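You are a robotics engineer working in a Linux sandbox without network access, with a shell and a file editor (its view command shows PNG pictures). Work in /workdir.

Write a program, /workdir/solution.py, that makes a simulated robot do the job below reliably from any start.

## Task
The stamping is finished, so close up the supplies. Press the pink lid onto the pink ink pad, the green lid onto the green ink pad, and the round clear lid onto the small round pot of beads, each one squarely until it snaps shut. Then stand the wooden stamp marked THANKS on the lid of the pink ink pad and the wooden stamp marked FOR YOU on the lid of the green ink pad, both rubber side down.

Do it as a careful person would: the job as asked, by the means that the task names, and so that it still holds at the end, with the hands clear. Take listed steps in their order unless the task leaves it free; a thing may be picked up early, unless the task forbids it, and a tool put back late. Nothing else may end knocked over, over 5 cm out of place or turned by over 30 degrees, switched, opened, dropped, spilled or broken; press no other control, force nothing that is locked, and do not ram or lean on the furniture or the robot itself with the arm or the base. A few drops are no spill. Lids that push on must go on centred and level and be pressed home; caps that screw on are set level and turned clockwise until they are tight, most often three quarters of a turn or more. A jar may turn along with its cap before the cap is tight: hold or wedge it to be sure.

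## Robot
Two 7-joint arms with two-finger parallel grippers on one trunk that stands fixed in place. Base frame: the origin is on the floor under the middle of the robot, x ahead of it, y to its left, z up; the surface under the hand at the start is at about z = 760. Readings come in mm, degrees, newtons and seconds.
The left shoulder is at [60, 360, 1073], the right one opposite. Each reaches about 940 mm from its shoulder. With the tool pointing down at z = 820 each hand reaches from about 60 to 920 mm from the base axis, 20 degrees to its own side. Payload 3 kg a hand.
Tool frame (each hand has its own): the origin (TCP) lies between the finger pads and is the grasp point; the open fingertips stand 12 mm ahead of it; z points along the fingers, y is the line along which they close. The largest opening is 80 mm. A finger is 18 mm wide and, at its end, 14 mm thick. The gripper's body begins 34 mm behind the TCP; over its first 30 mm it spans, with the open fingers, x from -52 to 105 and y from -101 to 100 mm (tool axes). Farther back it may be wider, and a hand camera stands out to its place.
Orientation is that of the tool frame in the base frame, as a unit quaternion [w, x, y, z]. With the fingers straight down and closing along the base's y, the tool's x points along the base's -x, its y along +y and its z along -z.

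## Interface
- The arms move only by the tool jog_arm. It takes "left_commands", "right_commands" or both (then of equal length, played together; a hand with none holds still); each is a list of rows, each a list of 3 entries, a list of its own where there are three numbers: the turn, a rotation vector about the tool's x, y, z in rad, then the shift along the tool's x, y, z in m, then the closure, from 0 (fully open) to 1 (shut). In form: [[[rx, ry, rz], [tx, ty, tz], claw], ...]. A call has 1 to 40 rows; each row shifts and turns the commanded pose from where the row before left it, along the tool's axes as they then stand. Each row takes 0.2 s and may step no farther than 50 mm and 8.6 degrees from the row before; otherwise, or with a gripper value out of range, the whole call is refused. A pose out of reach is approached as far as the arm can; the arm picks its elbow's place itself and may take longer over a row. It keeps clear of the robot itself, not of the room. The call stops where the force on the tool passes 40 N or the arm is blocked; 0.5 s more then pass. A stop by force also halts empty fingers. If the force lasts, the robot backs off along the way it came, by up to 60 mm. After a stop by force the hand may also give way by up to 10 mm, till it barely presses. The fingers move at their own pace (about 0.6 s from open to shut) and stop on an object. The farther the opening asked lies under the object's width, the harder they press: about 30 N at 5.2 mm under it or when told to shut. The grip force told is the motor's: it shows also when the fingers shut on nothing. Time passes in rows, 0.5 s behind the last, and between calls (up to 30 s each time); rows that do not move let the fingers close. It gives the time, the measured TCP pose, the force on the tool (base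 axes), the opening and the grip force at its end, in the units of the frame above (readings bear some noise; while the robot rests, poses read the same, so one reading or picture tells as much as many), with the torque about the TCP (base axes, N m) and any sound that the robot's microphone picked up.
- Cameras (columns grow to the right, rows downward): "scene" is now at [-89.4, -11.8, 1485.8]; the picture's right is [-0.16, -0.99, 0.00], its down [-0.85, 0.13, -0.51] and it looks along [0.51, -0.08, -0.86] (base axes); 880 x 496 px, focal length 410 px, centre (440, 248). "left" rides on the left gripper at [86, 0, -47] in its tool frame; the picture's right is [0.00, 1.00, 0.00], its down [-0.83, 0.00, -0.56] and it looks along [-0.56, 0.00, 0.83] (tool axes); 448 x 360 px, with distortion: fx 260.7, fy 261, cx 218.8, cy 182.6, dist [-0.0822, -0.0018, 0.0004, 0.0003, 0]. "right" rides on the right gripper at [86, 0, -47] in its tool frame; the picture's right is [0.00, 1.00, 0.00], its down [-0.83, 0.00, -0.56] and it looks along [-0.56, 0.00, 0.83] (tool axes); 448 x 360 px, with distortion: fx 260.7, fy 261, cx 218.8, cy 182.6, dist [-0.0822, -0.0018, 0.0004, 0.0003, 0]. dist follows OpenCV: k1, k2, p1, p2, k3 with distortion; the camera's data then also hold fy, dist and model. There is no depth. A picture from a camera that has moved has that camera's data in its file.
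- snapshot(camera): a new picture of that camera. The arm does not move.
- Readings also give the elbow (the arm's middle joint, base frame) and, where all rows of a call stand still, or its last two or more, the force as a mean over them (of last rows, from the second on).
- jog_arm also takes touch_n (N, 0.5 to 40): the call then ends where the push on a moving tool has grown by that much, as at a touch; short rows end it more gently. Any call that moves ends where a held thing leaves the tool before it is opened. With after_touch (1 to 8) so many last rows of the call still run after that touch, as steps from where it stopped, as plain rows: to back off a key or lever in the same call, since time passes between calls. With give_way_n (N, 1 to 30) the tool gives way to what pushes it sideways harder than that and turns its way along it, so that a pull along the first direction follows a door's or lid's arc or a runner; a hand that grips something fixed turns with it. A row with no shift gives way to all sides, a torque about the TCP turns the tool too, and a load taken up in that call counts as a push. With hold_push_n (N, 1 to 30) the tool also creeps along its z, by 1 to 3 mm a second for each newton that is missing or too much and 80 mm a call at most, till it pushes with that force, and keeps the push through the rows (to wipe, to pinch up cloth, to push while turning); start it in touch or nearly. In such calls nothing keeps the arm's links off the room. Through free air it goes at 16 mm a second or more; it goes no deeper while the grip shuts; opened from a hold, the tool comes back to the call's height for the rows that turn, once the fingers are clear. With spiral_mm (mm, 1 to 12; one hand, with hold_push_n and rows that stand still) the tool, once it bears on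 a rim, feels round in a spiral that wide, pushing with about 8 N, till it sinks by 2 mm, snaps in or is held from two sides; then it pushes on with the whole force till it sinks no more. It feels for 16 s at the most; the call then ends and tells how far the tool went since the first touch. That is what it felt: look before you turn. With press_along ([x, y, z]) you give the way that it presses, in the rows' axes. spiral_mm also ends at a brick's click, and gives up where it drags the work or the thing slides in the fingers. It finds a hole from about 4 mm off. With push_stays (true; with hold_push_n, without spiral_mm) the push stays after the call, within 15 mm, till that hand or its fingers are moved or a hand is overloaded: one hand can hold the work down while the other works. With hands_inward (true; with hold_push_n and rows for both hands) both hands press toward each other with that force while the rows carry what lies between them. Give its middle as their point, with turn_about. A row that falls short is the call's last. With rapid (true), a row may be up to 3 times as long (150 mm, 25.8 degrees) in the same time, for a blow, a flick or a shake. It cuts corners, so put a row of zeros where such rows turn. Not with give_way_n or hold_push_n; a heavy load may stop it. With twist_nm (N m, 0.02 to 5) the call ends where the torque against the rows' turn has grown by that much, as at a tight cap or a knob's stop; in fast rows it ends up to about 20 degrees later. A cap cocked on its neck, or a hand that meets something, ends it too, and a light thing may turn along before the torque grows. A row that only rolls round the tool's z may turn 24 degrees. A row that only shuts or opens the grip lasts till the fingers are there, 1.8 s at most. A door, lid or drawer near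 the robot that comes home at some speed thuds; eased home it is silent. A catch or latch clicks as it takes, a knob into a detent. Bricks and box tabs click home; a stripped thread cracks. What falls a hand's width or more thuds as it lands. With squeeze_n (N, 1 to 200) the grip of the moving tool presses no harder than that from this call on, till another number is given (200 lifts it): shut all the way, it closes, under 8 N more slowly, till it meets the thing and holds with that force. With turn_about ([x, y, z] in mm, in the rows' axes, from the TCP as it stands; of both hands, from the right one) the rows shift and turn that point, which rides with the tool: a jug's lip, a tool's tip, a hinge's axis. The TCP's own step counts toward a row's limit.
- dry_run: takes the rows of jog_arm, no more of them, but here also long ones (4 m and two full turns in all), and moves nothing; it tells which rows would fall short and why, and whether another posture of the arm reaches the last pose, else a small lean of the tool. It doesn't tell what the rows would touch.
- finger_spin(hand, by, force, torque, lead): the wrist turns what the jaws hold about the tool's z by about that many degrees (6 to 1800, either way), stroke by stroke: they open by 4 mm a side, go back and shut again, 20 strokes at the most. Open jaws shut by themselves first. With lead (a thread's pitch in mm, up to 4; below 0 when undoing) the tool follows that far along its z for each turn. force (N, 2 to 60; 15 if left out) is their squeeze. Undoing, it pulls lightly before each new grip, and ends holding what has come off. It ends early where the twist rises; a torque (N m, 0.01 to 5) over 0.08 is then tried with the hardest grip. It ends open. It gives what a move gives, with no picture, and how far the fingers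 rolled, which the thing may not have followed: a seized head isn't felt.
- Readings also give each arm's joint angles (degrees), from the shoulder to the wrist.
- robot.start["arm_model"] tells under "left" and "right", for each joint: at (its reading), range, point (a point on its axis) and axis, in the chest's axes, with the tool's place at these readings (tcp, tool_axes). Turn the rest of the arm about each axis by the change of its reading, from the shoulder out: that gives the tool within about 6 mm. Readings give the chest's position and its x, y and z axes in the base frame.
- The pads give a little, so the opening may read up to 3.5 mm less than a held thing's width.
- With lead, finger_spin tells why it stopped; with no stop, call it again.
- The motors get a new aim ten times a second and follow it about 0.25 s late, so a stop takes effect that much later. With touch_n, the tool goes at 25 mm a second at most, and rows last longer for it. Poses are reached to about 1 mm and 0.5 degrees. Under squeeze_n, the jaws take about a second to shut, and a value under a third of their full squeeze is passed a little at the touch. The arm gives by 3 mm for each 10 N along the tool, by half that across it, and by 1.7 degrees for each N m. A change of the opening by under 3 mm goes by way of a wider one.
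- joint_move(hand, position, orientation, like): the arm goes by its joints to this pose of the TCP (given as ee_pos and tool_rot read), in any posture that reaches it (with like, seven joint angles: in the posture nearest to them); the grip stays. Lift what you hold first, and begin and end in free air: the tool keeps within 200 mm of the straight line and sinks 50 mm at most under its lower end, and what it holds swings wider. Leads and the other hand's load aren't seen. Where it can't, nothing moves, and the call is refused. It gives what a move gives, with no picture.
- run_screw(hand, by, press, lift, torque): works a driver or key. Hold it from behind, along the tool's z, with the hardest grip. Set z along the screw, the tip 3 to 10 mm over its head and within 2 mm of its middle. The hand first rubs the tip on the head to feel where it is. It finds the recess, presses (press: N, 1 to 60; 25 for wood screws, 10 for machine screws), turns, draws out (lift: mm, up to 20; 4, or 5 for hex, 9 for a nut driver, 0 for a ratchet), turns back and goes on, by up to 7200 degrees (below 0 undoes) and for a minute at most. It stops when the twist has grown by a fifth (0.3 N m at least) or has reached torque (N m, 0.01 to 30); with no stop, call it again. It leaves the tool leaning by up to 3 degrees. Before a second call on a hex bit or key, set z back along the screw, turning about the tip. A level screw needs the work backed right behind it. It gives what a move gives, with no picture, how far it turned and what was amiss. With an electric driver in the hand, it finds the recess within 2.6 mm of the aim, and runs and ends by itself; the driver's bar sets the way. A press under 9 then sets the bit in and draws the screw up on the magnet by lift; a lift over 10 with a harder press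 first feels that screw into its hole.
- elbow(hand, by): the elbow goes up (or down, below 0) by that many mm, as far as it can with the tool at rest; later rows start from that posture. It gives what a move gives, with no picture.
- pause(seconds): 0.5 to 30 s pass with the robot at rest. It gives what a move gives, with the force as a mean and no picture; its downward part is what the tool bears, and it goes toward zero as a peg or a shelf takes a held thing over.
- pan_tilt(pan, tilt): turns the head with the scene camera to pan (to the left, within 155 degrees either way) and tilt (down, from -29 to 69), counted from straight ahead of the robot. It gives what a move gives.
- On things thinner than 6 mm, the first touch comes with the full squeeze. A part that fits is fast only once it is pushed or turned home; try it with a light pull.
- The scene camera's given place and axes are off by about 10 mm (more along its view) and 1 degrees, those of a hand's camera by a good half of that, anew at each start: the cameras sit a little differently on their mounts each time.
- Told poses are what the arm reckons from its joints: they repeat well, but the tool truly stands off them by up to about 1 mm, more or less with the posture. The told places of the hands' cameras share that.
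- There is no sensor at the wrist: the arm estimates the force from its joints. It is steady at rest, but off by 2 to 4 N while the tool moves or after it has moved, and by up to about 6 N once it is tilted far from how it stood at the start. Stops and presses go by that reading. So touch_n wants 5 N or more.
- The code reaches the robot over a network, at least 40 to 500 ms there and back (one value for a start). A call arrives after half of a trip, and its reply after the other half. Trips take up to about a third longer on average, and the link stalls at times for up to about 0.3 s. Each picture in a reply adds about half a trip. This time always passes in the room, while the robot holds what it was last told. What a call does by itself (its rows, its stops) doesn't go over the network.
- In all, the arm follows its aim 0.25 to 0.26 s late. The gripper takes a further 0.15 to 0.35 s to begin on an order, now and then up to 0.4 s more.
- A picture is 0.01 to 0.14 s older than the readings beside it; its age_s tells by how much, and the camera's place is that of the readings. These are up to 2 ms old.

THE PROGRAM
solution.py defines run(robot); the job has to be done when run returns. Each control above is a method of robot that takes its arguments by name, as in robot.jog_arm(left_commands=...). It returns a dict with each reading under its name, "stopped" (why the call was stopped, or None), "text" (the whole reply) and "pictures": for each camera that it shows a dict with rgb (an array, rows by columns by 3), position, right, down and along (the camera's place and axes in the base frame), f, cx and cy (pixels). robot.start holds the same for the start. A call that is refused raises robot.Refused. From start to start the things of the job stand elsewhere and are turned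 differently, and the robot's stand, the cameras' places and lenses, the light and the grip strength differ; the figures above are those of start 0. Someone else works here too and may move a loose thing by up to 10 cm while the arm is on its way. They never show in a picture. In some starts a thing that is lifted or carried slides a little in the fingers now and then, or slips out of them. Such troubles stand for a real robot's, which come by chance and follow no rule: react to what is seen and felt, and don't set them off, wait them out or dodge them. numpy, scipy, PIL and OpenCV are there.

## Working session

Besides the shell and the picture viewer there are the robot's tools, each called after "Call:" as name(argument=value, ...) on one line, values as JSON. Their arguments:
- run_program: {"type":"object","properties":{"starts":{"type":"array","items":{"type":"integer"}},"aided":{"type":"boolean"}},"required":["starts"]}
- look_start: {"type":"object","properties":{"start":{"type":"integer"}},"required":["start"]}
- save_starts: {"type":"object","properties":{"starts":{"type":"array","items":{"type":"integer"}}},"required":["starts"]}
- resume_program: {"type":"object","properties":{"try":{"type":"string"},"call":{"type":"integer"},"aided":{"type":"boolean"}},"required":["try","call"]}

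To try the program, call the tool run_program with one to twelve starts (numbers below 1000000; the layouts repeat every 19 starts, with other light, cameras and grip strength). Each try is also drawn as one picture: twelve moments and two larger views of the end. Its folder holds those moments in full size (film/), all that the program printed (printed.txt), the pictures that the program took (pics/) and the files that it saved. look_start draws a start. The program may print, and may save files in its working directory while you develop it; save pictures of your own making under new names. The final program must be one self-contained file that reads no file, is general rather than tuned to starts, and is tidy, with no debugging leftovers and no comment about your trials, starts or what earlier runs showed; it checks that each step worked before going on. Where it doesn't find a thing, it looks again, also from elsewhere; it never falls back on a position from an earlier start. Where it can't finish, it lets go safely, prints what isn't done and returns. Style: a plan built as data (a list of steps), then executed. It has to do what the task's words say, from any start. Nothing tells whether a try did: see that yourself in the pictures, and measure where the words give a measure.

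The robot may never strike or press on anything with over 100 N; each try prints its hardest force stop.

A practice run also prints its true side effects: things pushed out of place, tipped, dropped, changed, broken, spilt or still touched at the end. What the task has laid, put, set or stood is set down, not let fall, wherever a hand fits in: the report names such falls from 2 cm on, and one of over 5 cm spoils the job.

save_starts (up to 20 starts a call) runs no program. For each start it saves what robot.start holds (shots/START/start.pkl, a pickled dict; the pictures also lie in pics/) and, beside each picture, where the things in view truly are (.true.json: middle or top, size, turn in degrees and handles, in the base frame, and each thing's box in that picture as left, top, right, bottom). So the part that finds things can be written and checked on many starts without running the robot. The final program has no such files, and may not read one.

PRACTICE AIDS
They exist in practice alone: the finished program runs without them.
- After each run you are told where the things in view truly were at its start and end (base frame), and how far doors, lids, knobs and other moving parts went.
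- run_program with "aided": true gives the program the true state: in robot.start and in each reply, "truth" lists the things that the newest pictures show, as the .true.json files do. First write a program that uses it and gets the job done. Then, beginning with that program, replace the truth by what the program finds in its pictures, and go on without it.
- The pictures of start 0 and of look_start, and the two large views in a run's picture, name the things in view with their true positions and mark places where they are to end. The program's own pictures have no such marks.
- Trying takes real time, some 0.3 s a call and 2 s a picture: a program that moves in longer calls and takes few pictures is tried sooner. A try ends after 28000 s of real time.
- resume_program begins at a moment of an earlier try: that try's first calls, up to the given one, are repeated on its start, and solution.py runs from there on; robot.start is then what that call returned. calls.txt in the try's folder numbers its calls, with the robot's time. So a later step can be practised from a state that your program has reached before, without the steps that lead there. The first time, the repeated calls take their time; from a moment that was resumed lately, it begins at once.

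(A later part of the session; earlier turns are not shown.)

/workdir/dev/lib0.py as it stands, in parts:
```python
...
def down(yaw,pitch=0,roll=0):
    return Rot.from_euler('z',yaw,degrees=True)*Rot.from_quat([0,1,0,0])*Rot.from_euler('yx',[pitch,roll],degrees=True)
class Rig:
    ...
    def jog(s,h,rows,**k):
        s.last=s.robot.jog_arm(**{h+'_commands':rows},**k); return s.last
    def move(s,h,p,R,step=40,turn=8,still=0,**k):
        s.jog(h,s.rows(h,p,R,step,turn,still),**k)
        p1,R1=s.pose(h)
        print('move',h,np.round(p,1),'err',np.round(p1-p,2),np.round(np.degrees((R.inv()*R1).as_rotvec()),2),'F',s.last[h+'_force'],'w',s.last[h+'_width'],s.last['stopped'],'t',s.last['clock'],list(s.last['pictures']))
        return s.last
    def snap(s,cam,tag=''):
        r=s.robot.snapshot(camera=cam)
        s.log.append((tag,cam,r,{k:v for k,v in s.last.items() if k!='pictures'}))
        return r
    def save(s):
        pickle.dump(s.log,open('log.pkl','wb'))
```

View /workdir/pics/a.png

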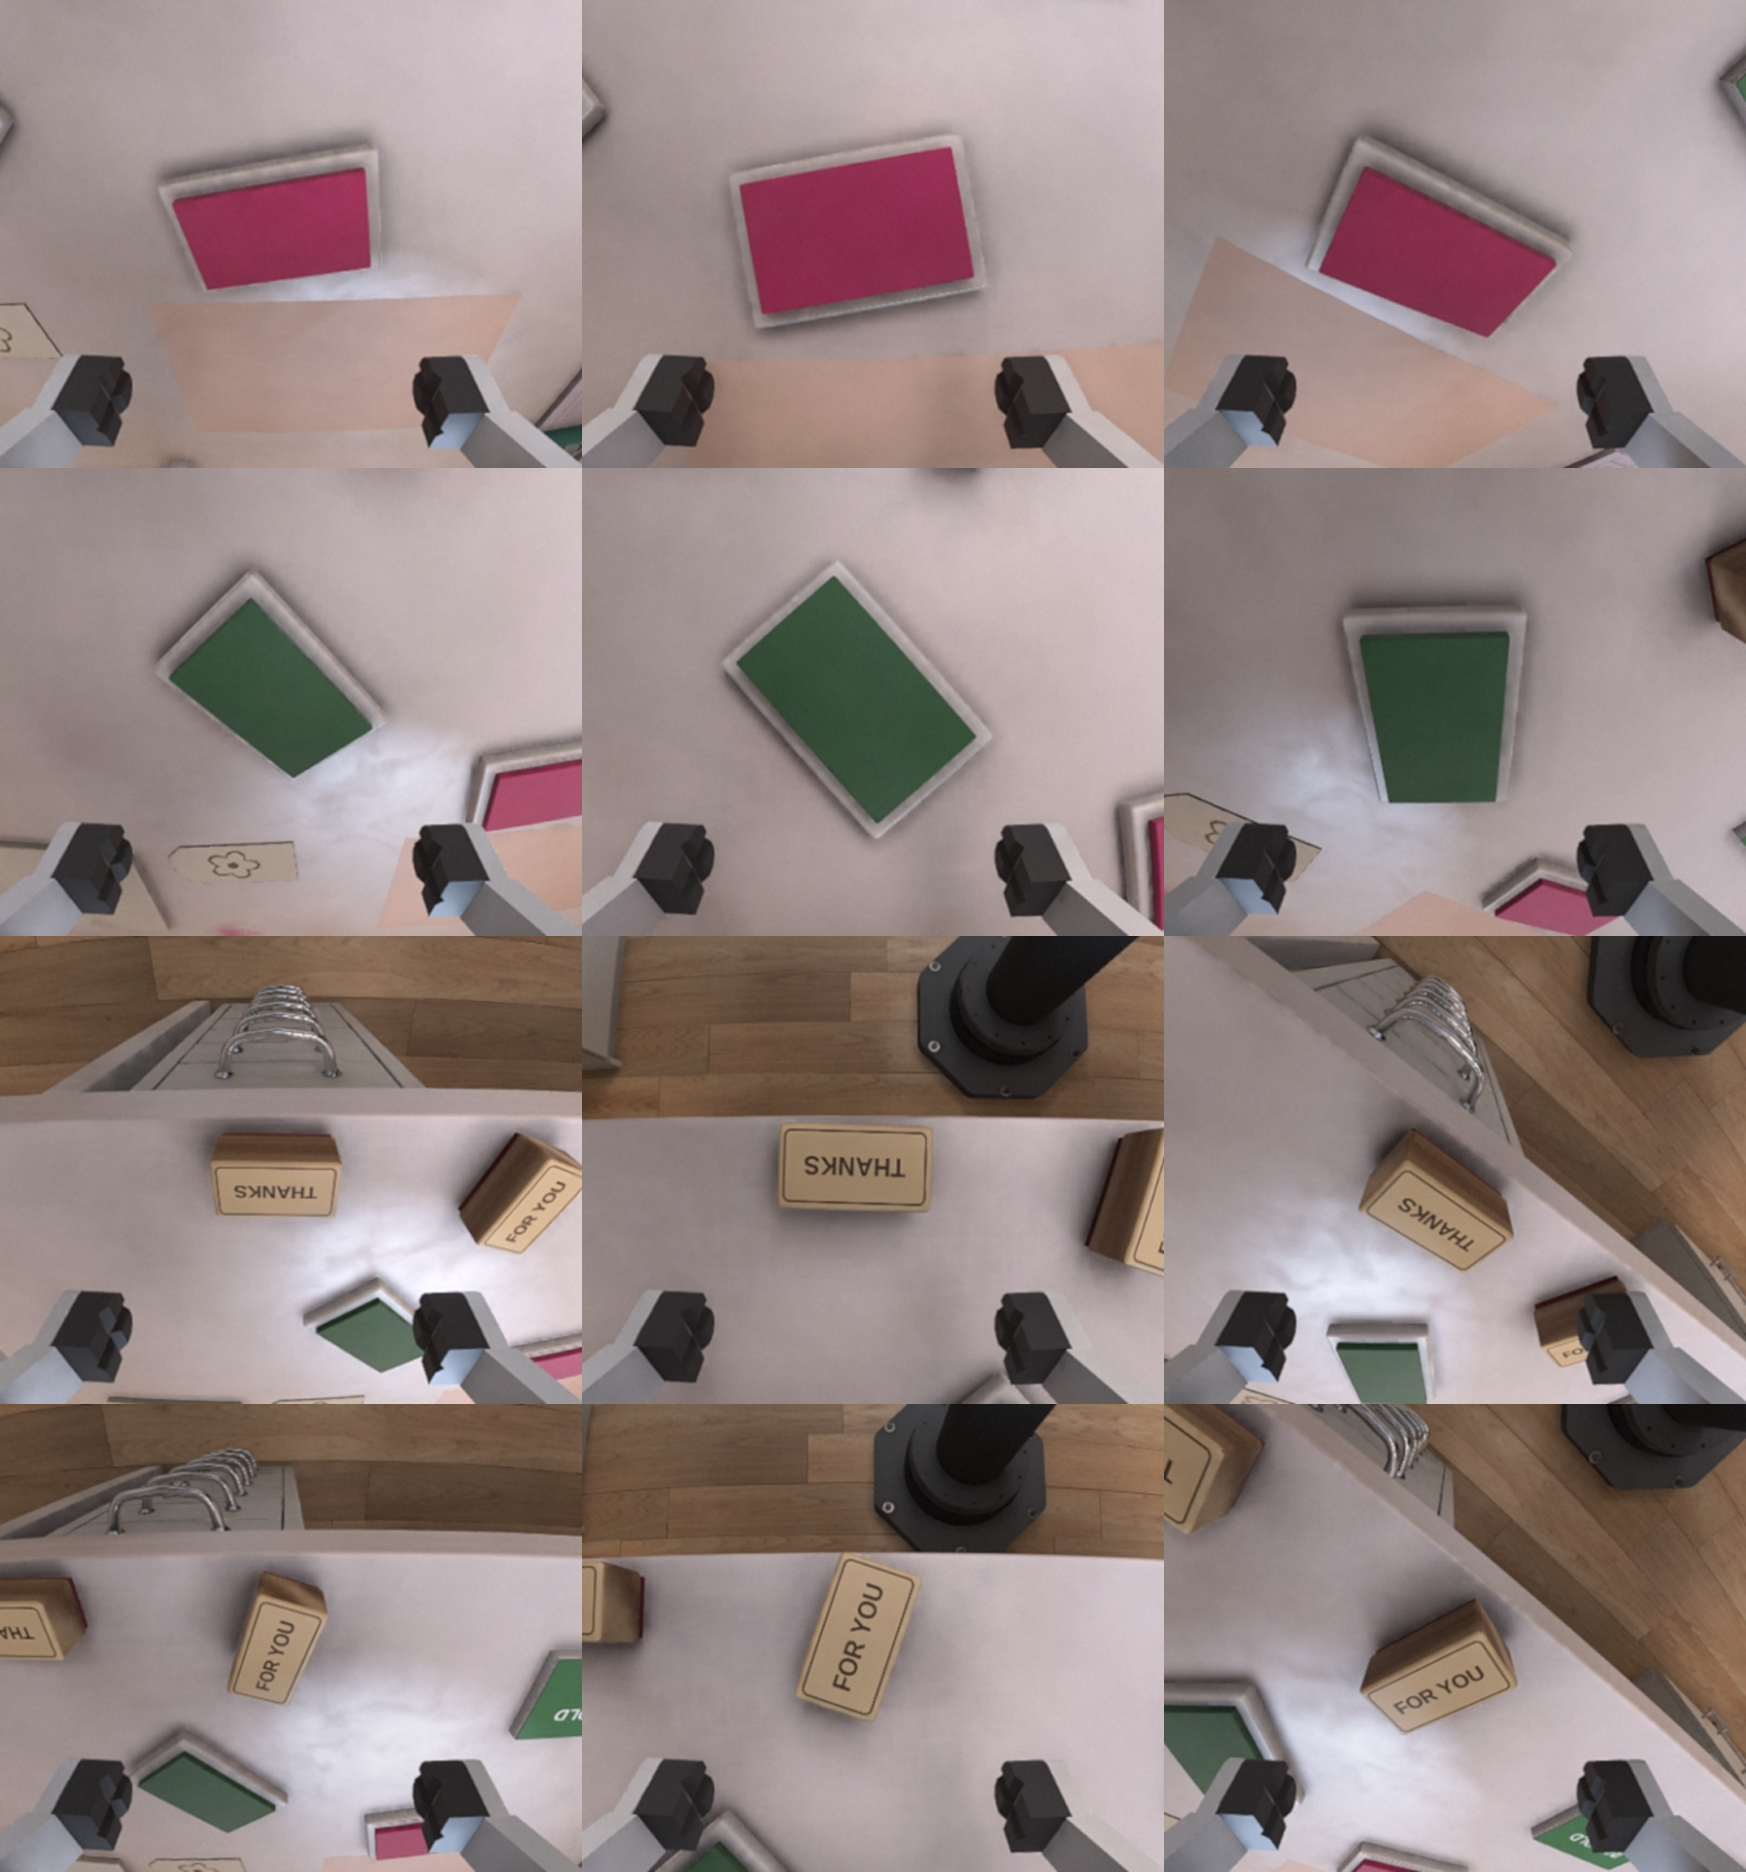

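View /workdir/pics/b.png

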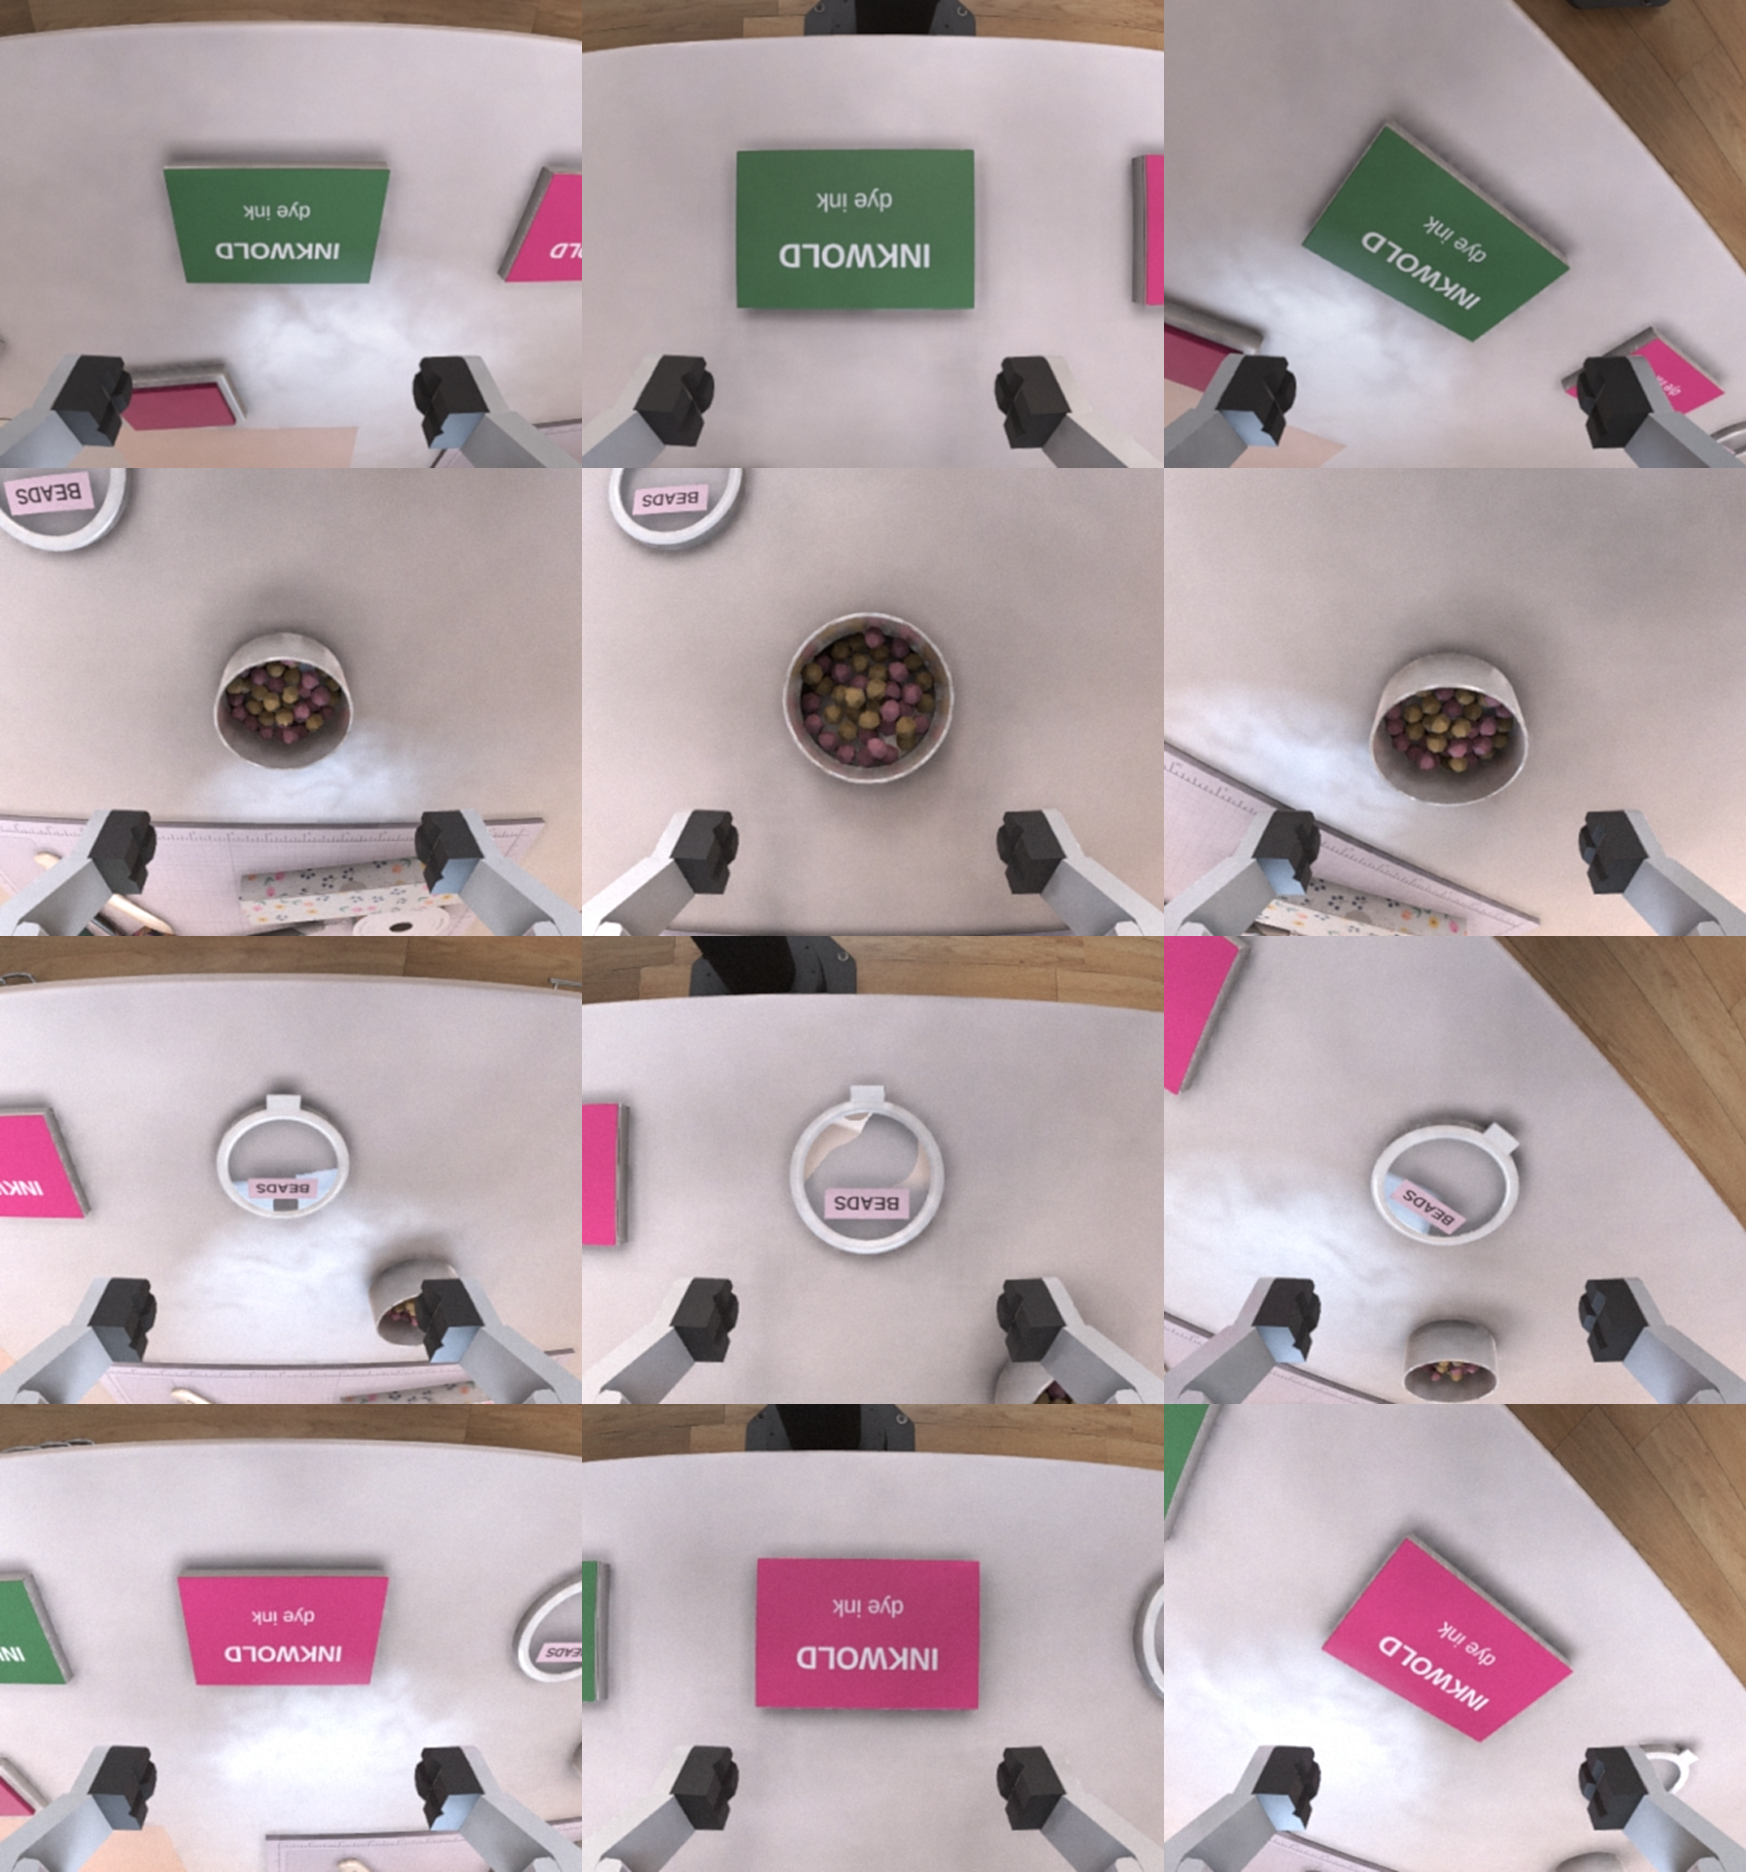

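```bash
cd /workdir; cat dev/lib0.py - > solution.py <<'EOF'
def extra(r):
    return [l for l in r['text'].split('\n') if not l.startswith(('left_','right_','chest','head','clock'))]
def run(robot):
    g=Rig(robot)
    def show(tag,h):
        r=g.last; print(tag,r[h+'_ee_pos'],r[h+'_tool_rot'],'F',r[h+'_force'],'T',r[h+'_torque'],'w',r[h+'_width'],r[h+'_finger_force'],r['stopped'],extra(r),r['clock'],[k for k in r if k not in robot.start])
    def cam(h,tag=''):
        r=g.snap(h,tag);P=r['pictures'][h]; print('   cam',P['position'],P['right'],P['along'],[(o['name'],o['centre'],o['yaw'],o['tilt'],o['foot_top_z']) for o in r['truth'] if ('ink' in o['name'] or 'bead' in o['name']) and tag])
    h='right'
    g.move(h,[480,100,830],down(90)); show('a',h); cam(h)
    for i in range(2):
        g.last=robot.pause(seconds=0.5); show('pause',h);cam(h)
    for i in range(3):
        g.jog(h,[[[0,0,0],[0,0,0],0]]); show('zero',h);cam(h)
    for i in range(4):
        g.jog(h,[[[0,0,0],[0.0003,0,0],0]]); show('0.3',h);cam(h)
    for i in range(3):
        g.move(h,[480,100,830],down(90)); cam(h)
    for h,a,ya,b,yb,zz in [('right',(480,100),90,(621,-133),100,790),('right',(480,-60),90,(557,-291),41,790),('left',(479.5,250),0,(577,336),0,803)]:
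        if h=='left': g.move('right',[500,-330,980],down(0))
        g.move(h,[*a,830],down(ya))
        g.move(h,[*a,790],down(ya))
        g.move(h,[*a,770],down(ya),step=3,touch_n=6); show('touch',h)
        g.move(h,[*a,773],down(ya)); cam(h,'pre')
        g.claw[h]=1; g.jog(h,[[[0,0,0],[0,0,0],1]],squeeze_n=30); show('grip',h); cam(h,'grip')
        g.move(h,[*a,830],down(ya)); cam(h,'lift')
        g.move(h,[*b,850],down(yb)); cam(h,'over')
        g.move(h,[*b,zz],down(yb));g.move(h,[*b,zz],down(yb)); cam(h,'near')
        g.move(h,[*b,zz-15],down(yb),step=1,touch_n=6); show('touch',h); cam(h,'touch')
        for f in (10,15,20,30):
            g.jog(h,[[[0,0,0],[0,0,0],1]]*5,hold_push_n=f); show('push%d'%f,h)
        cam(h,'pushed')
        g.claw[h]=0; g.jog(h,[[[0,0,0],[0,0,0],0]]); show('open',h)
        g.move(h,[*b,850],down(yb)); cam(h,'after')
    g.save()
EOF
```

```text
(no output)
```

Call:
run_program(starts=[0], aided=true)

```text
start 0: the program ran to its end; ended at 100 s after 99 calls; force stops 0; side effects: none; picture: runs/003_start0/film.png
truly, at the start (base frame, mm): ink pad middle [621.0, -133.0, 767.0], turned 100.0 degrees; ink pad middle [557.0, -291.0, 767.0], turned -139.0 degrees; bead pot middle [577.0, 336.0, 773.0], turned -51.0 degrees; rubber stamp middle [421.0, -357.0, 773.0], turned -92.0 degrees; ink pad lid middle [480.0, 100.0, 764.0], turned -90.0 degrees; rubber stamp middle [434.0, -245.0, 773.0], turned 161.0 degrees; ink pad lid middle [480.0, -60.0, 764.0], turned -90.0 degrees; bone folder middle [779.0, 193.0, 768.0], turned -148.0 degrees; ball stylus middle [809.0, 168.0, 770.0], turned -164.0 degrees; powdered tag middle [705.0, -325.0, 761.0], turned -85.0 degrees; tape runner middle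 [885.0, 122.0, 773.0], turned 6.0 degrees; grid pad middle [820.0, 302.0, 762.0], turned -90.0 degrees; heat tile middle [750.0, -460.0, 763.0], turned -90.0 degrees; bead pot lid middle [477.0, 250.0, 763.0], turned -90.0 degrees; paper piercer middle [832.0, 334.0, 770.0], turned -64.0 degrees; finished gift middle [896.0, 258.0, 782.0], turned -132.0 degrees
truly, at the end (base frame, mm): ink pad middle [614.0, -135.0, 767.0], turned 100.0 degrees; ink pad middle [560.0, -291.0, 767.0], turned -138.0 degrees; bead pot middle [580.0, 328.0, 773.0], turned -52.0 degrees; rubber stamp middle [421.0, -357.0, 773.0], turned -92.0 degrees; ink pad lid middle [614.0, -135.0, 773.0], turned -80.0 degrees; rubber stamp middle [434.0, -245.0, 773.0], turned 161.0 degrees; ink pad lid middle [560.0, -291.0, 773.0], turned -139.0 degrees; bead pot lid middle [577.0, 328.0, 784.0], turned -90.0 degrees; flowered gift box lid middle [739.0, 388.0, 784.0], turned to -0.0 degrees (shut 0.0, open 135.0); flowered gift box middle [741.0, 388.0, 774.0], turned -79.0 degrees; bone folder middle [779.0, 193.0, 768.0], turned -148.0 degrees; peach ribbon spool middle [802.0, 437.0, 771.0], turned -90.0 degrees; grid pad middle [820.0, 302.0, 762.0], turned -90.0 degrees; paper piercer middle [832.0, 334.0, 770.0], turned -64.0 degrees; ball stylus middle [809.0, 168.0, 770.0], turned -164.0 degrees; powdered tag middle [705.0, -325.0, 761.0], turned -85.0 degrees
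truly, parts that move: flowered gift box lid turns from 0 (shut) to 135 (open) degrees: -0 at the start, -0 to -0 on the way, -0 at the end; top small drawer cabinet drawer slides from 0 (shut) to 315 (open) mm: 0 at the start, 0 to 0 on the way, 0 at the end
6.0, 336.0, 786.0], -90.0, 1, [782.0, 790.0])]
push10 [578.0, 335.9, 794.0] [0.003, 0.002, 1.0, 0.002] F [0.3, -0.4, 8.9] T [-0.02, 0.05, 0.12] w 61.5 30.1 None ["left joints allow a turn about the tool's z of: [250.0, -160.0]"] 91.7 ['left_mean force', 'right_mean force', "left joints allow a turn about the tool's z of"]
push15 [577.9, 335.9, 793.3] [0.004, 0.002, 1.0, 0.002] F [-0.5, -0.7, 14.6] T [0.0, 0.14, 0.04] w 61.5 30.3 None ["left joints allow a turn about the tool's z of: [250.0, -160.0]", 'heard: snap'] 93.4 ['left_mean force', 'right_mean force', "left joints allow a turn about the tool's z of", 'heard']
push20 [578.6, 335.6, 793.1] [0.004, 0.002, 1.0, 0.002] F [-1.7, 0.2, 19.1] T [-0.06, 0.09, -0.01] w 61.5 30.1 None ["left joints allow a turn about the tool's z of: [250.0, -160.0]"] 95.0 ['left_mean force', 'right_mean force', "left joints allow a turn about the tool's z of"]
push30 [579.4, 335.8, 792.0] [0.006, 0.002, 1.0, 0.001] F [-2.3, 0.0, 28.3] T [0.0, 0.18, 0.0] w 61.5 29.4 None ["left joints allow a turn about the tool's z of: [250.0, -160.0]"] 96.7 ['left_mean force', 'right_mean force', "left joints allow a turn about the tool's z of"]
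   cam [491.9 336.1 838.7] [0.0028 1.     0.0042] [ 0.573   0.0017 -0.8195] [('ink pad', [614.0, -135.0, 767.0], 100.0, 0, [760.0, 774.0]), ('ink pad', [560.0, -291.0, 767.0], -138.0, 0, [760.0, 774.0]), ('bead pot', [580.0, 336.0, 773.0], -52.0, 0, [760.0, 786.0]), ('ink pad lid', [614.0, -135.0, 773.0], -80.0, 0, [769.0, 777.0]), ('ink pad lid', [560.0, -291.0, 773.0], -139.0, 0, [769.0, 777.0]), ('bead pot lid', [577.0, 336.0, 784.0], -90.0, 0, [781.0, 788.0])]
open [579.5, 335.7, 792.3] [0.006, 0.001, 1.0, 0.001] F [0.6, -0.8, 0.6] T [0.05, 0.22, 0.01] w 79.5 0.1 None ["left joints allow a turn about the tool's z of: [250.0, -160.0]"] 99.1 ['left_mean force', 'right_mean force', "left joints allow a turn about the tool's z of"]
move left [577 336 850] err [ -2.4   0.7 -14.2] [0.23 0.34 0.23] F [1.7, 0.4, -0.2] w 79.5 None t 100.1 []
   cam [487.9 337.4 884.8] [ 0.0028  1.     -0.0025] [ 0.5593 -0.0035 -0.8289] [('ink pad', [614.0, -135.0, 767.0], 100.0, 0, [760.0, 774.0]), ('ink pad', [560.0, -291.0, 767.0], -138.0, 0, [760.0, 774.0]), ('bead pot', [580.0, 328.0, 773.0], -52.0, 0, [760.0, 786.0]), ('ink pad lid', [614.0, -135.0, 773.0], -80.0, 0, [769.0, 777.0]), ('ink pad lid', [560.0, -291.0, 773.0], -139.0, 0, [769.0, 777.0]), ('bead pot lid', [577.0, 328.0, 784.0], -90.0, 0, [781.0, 788.0])]
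```

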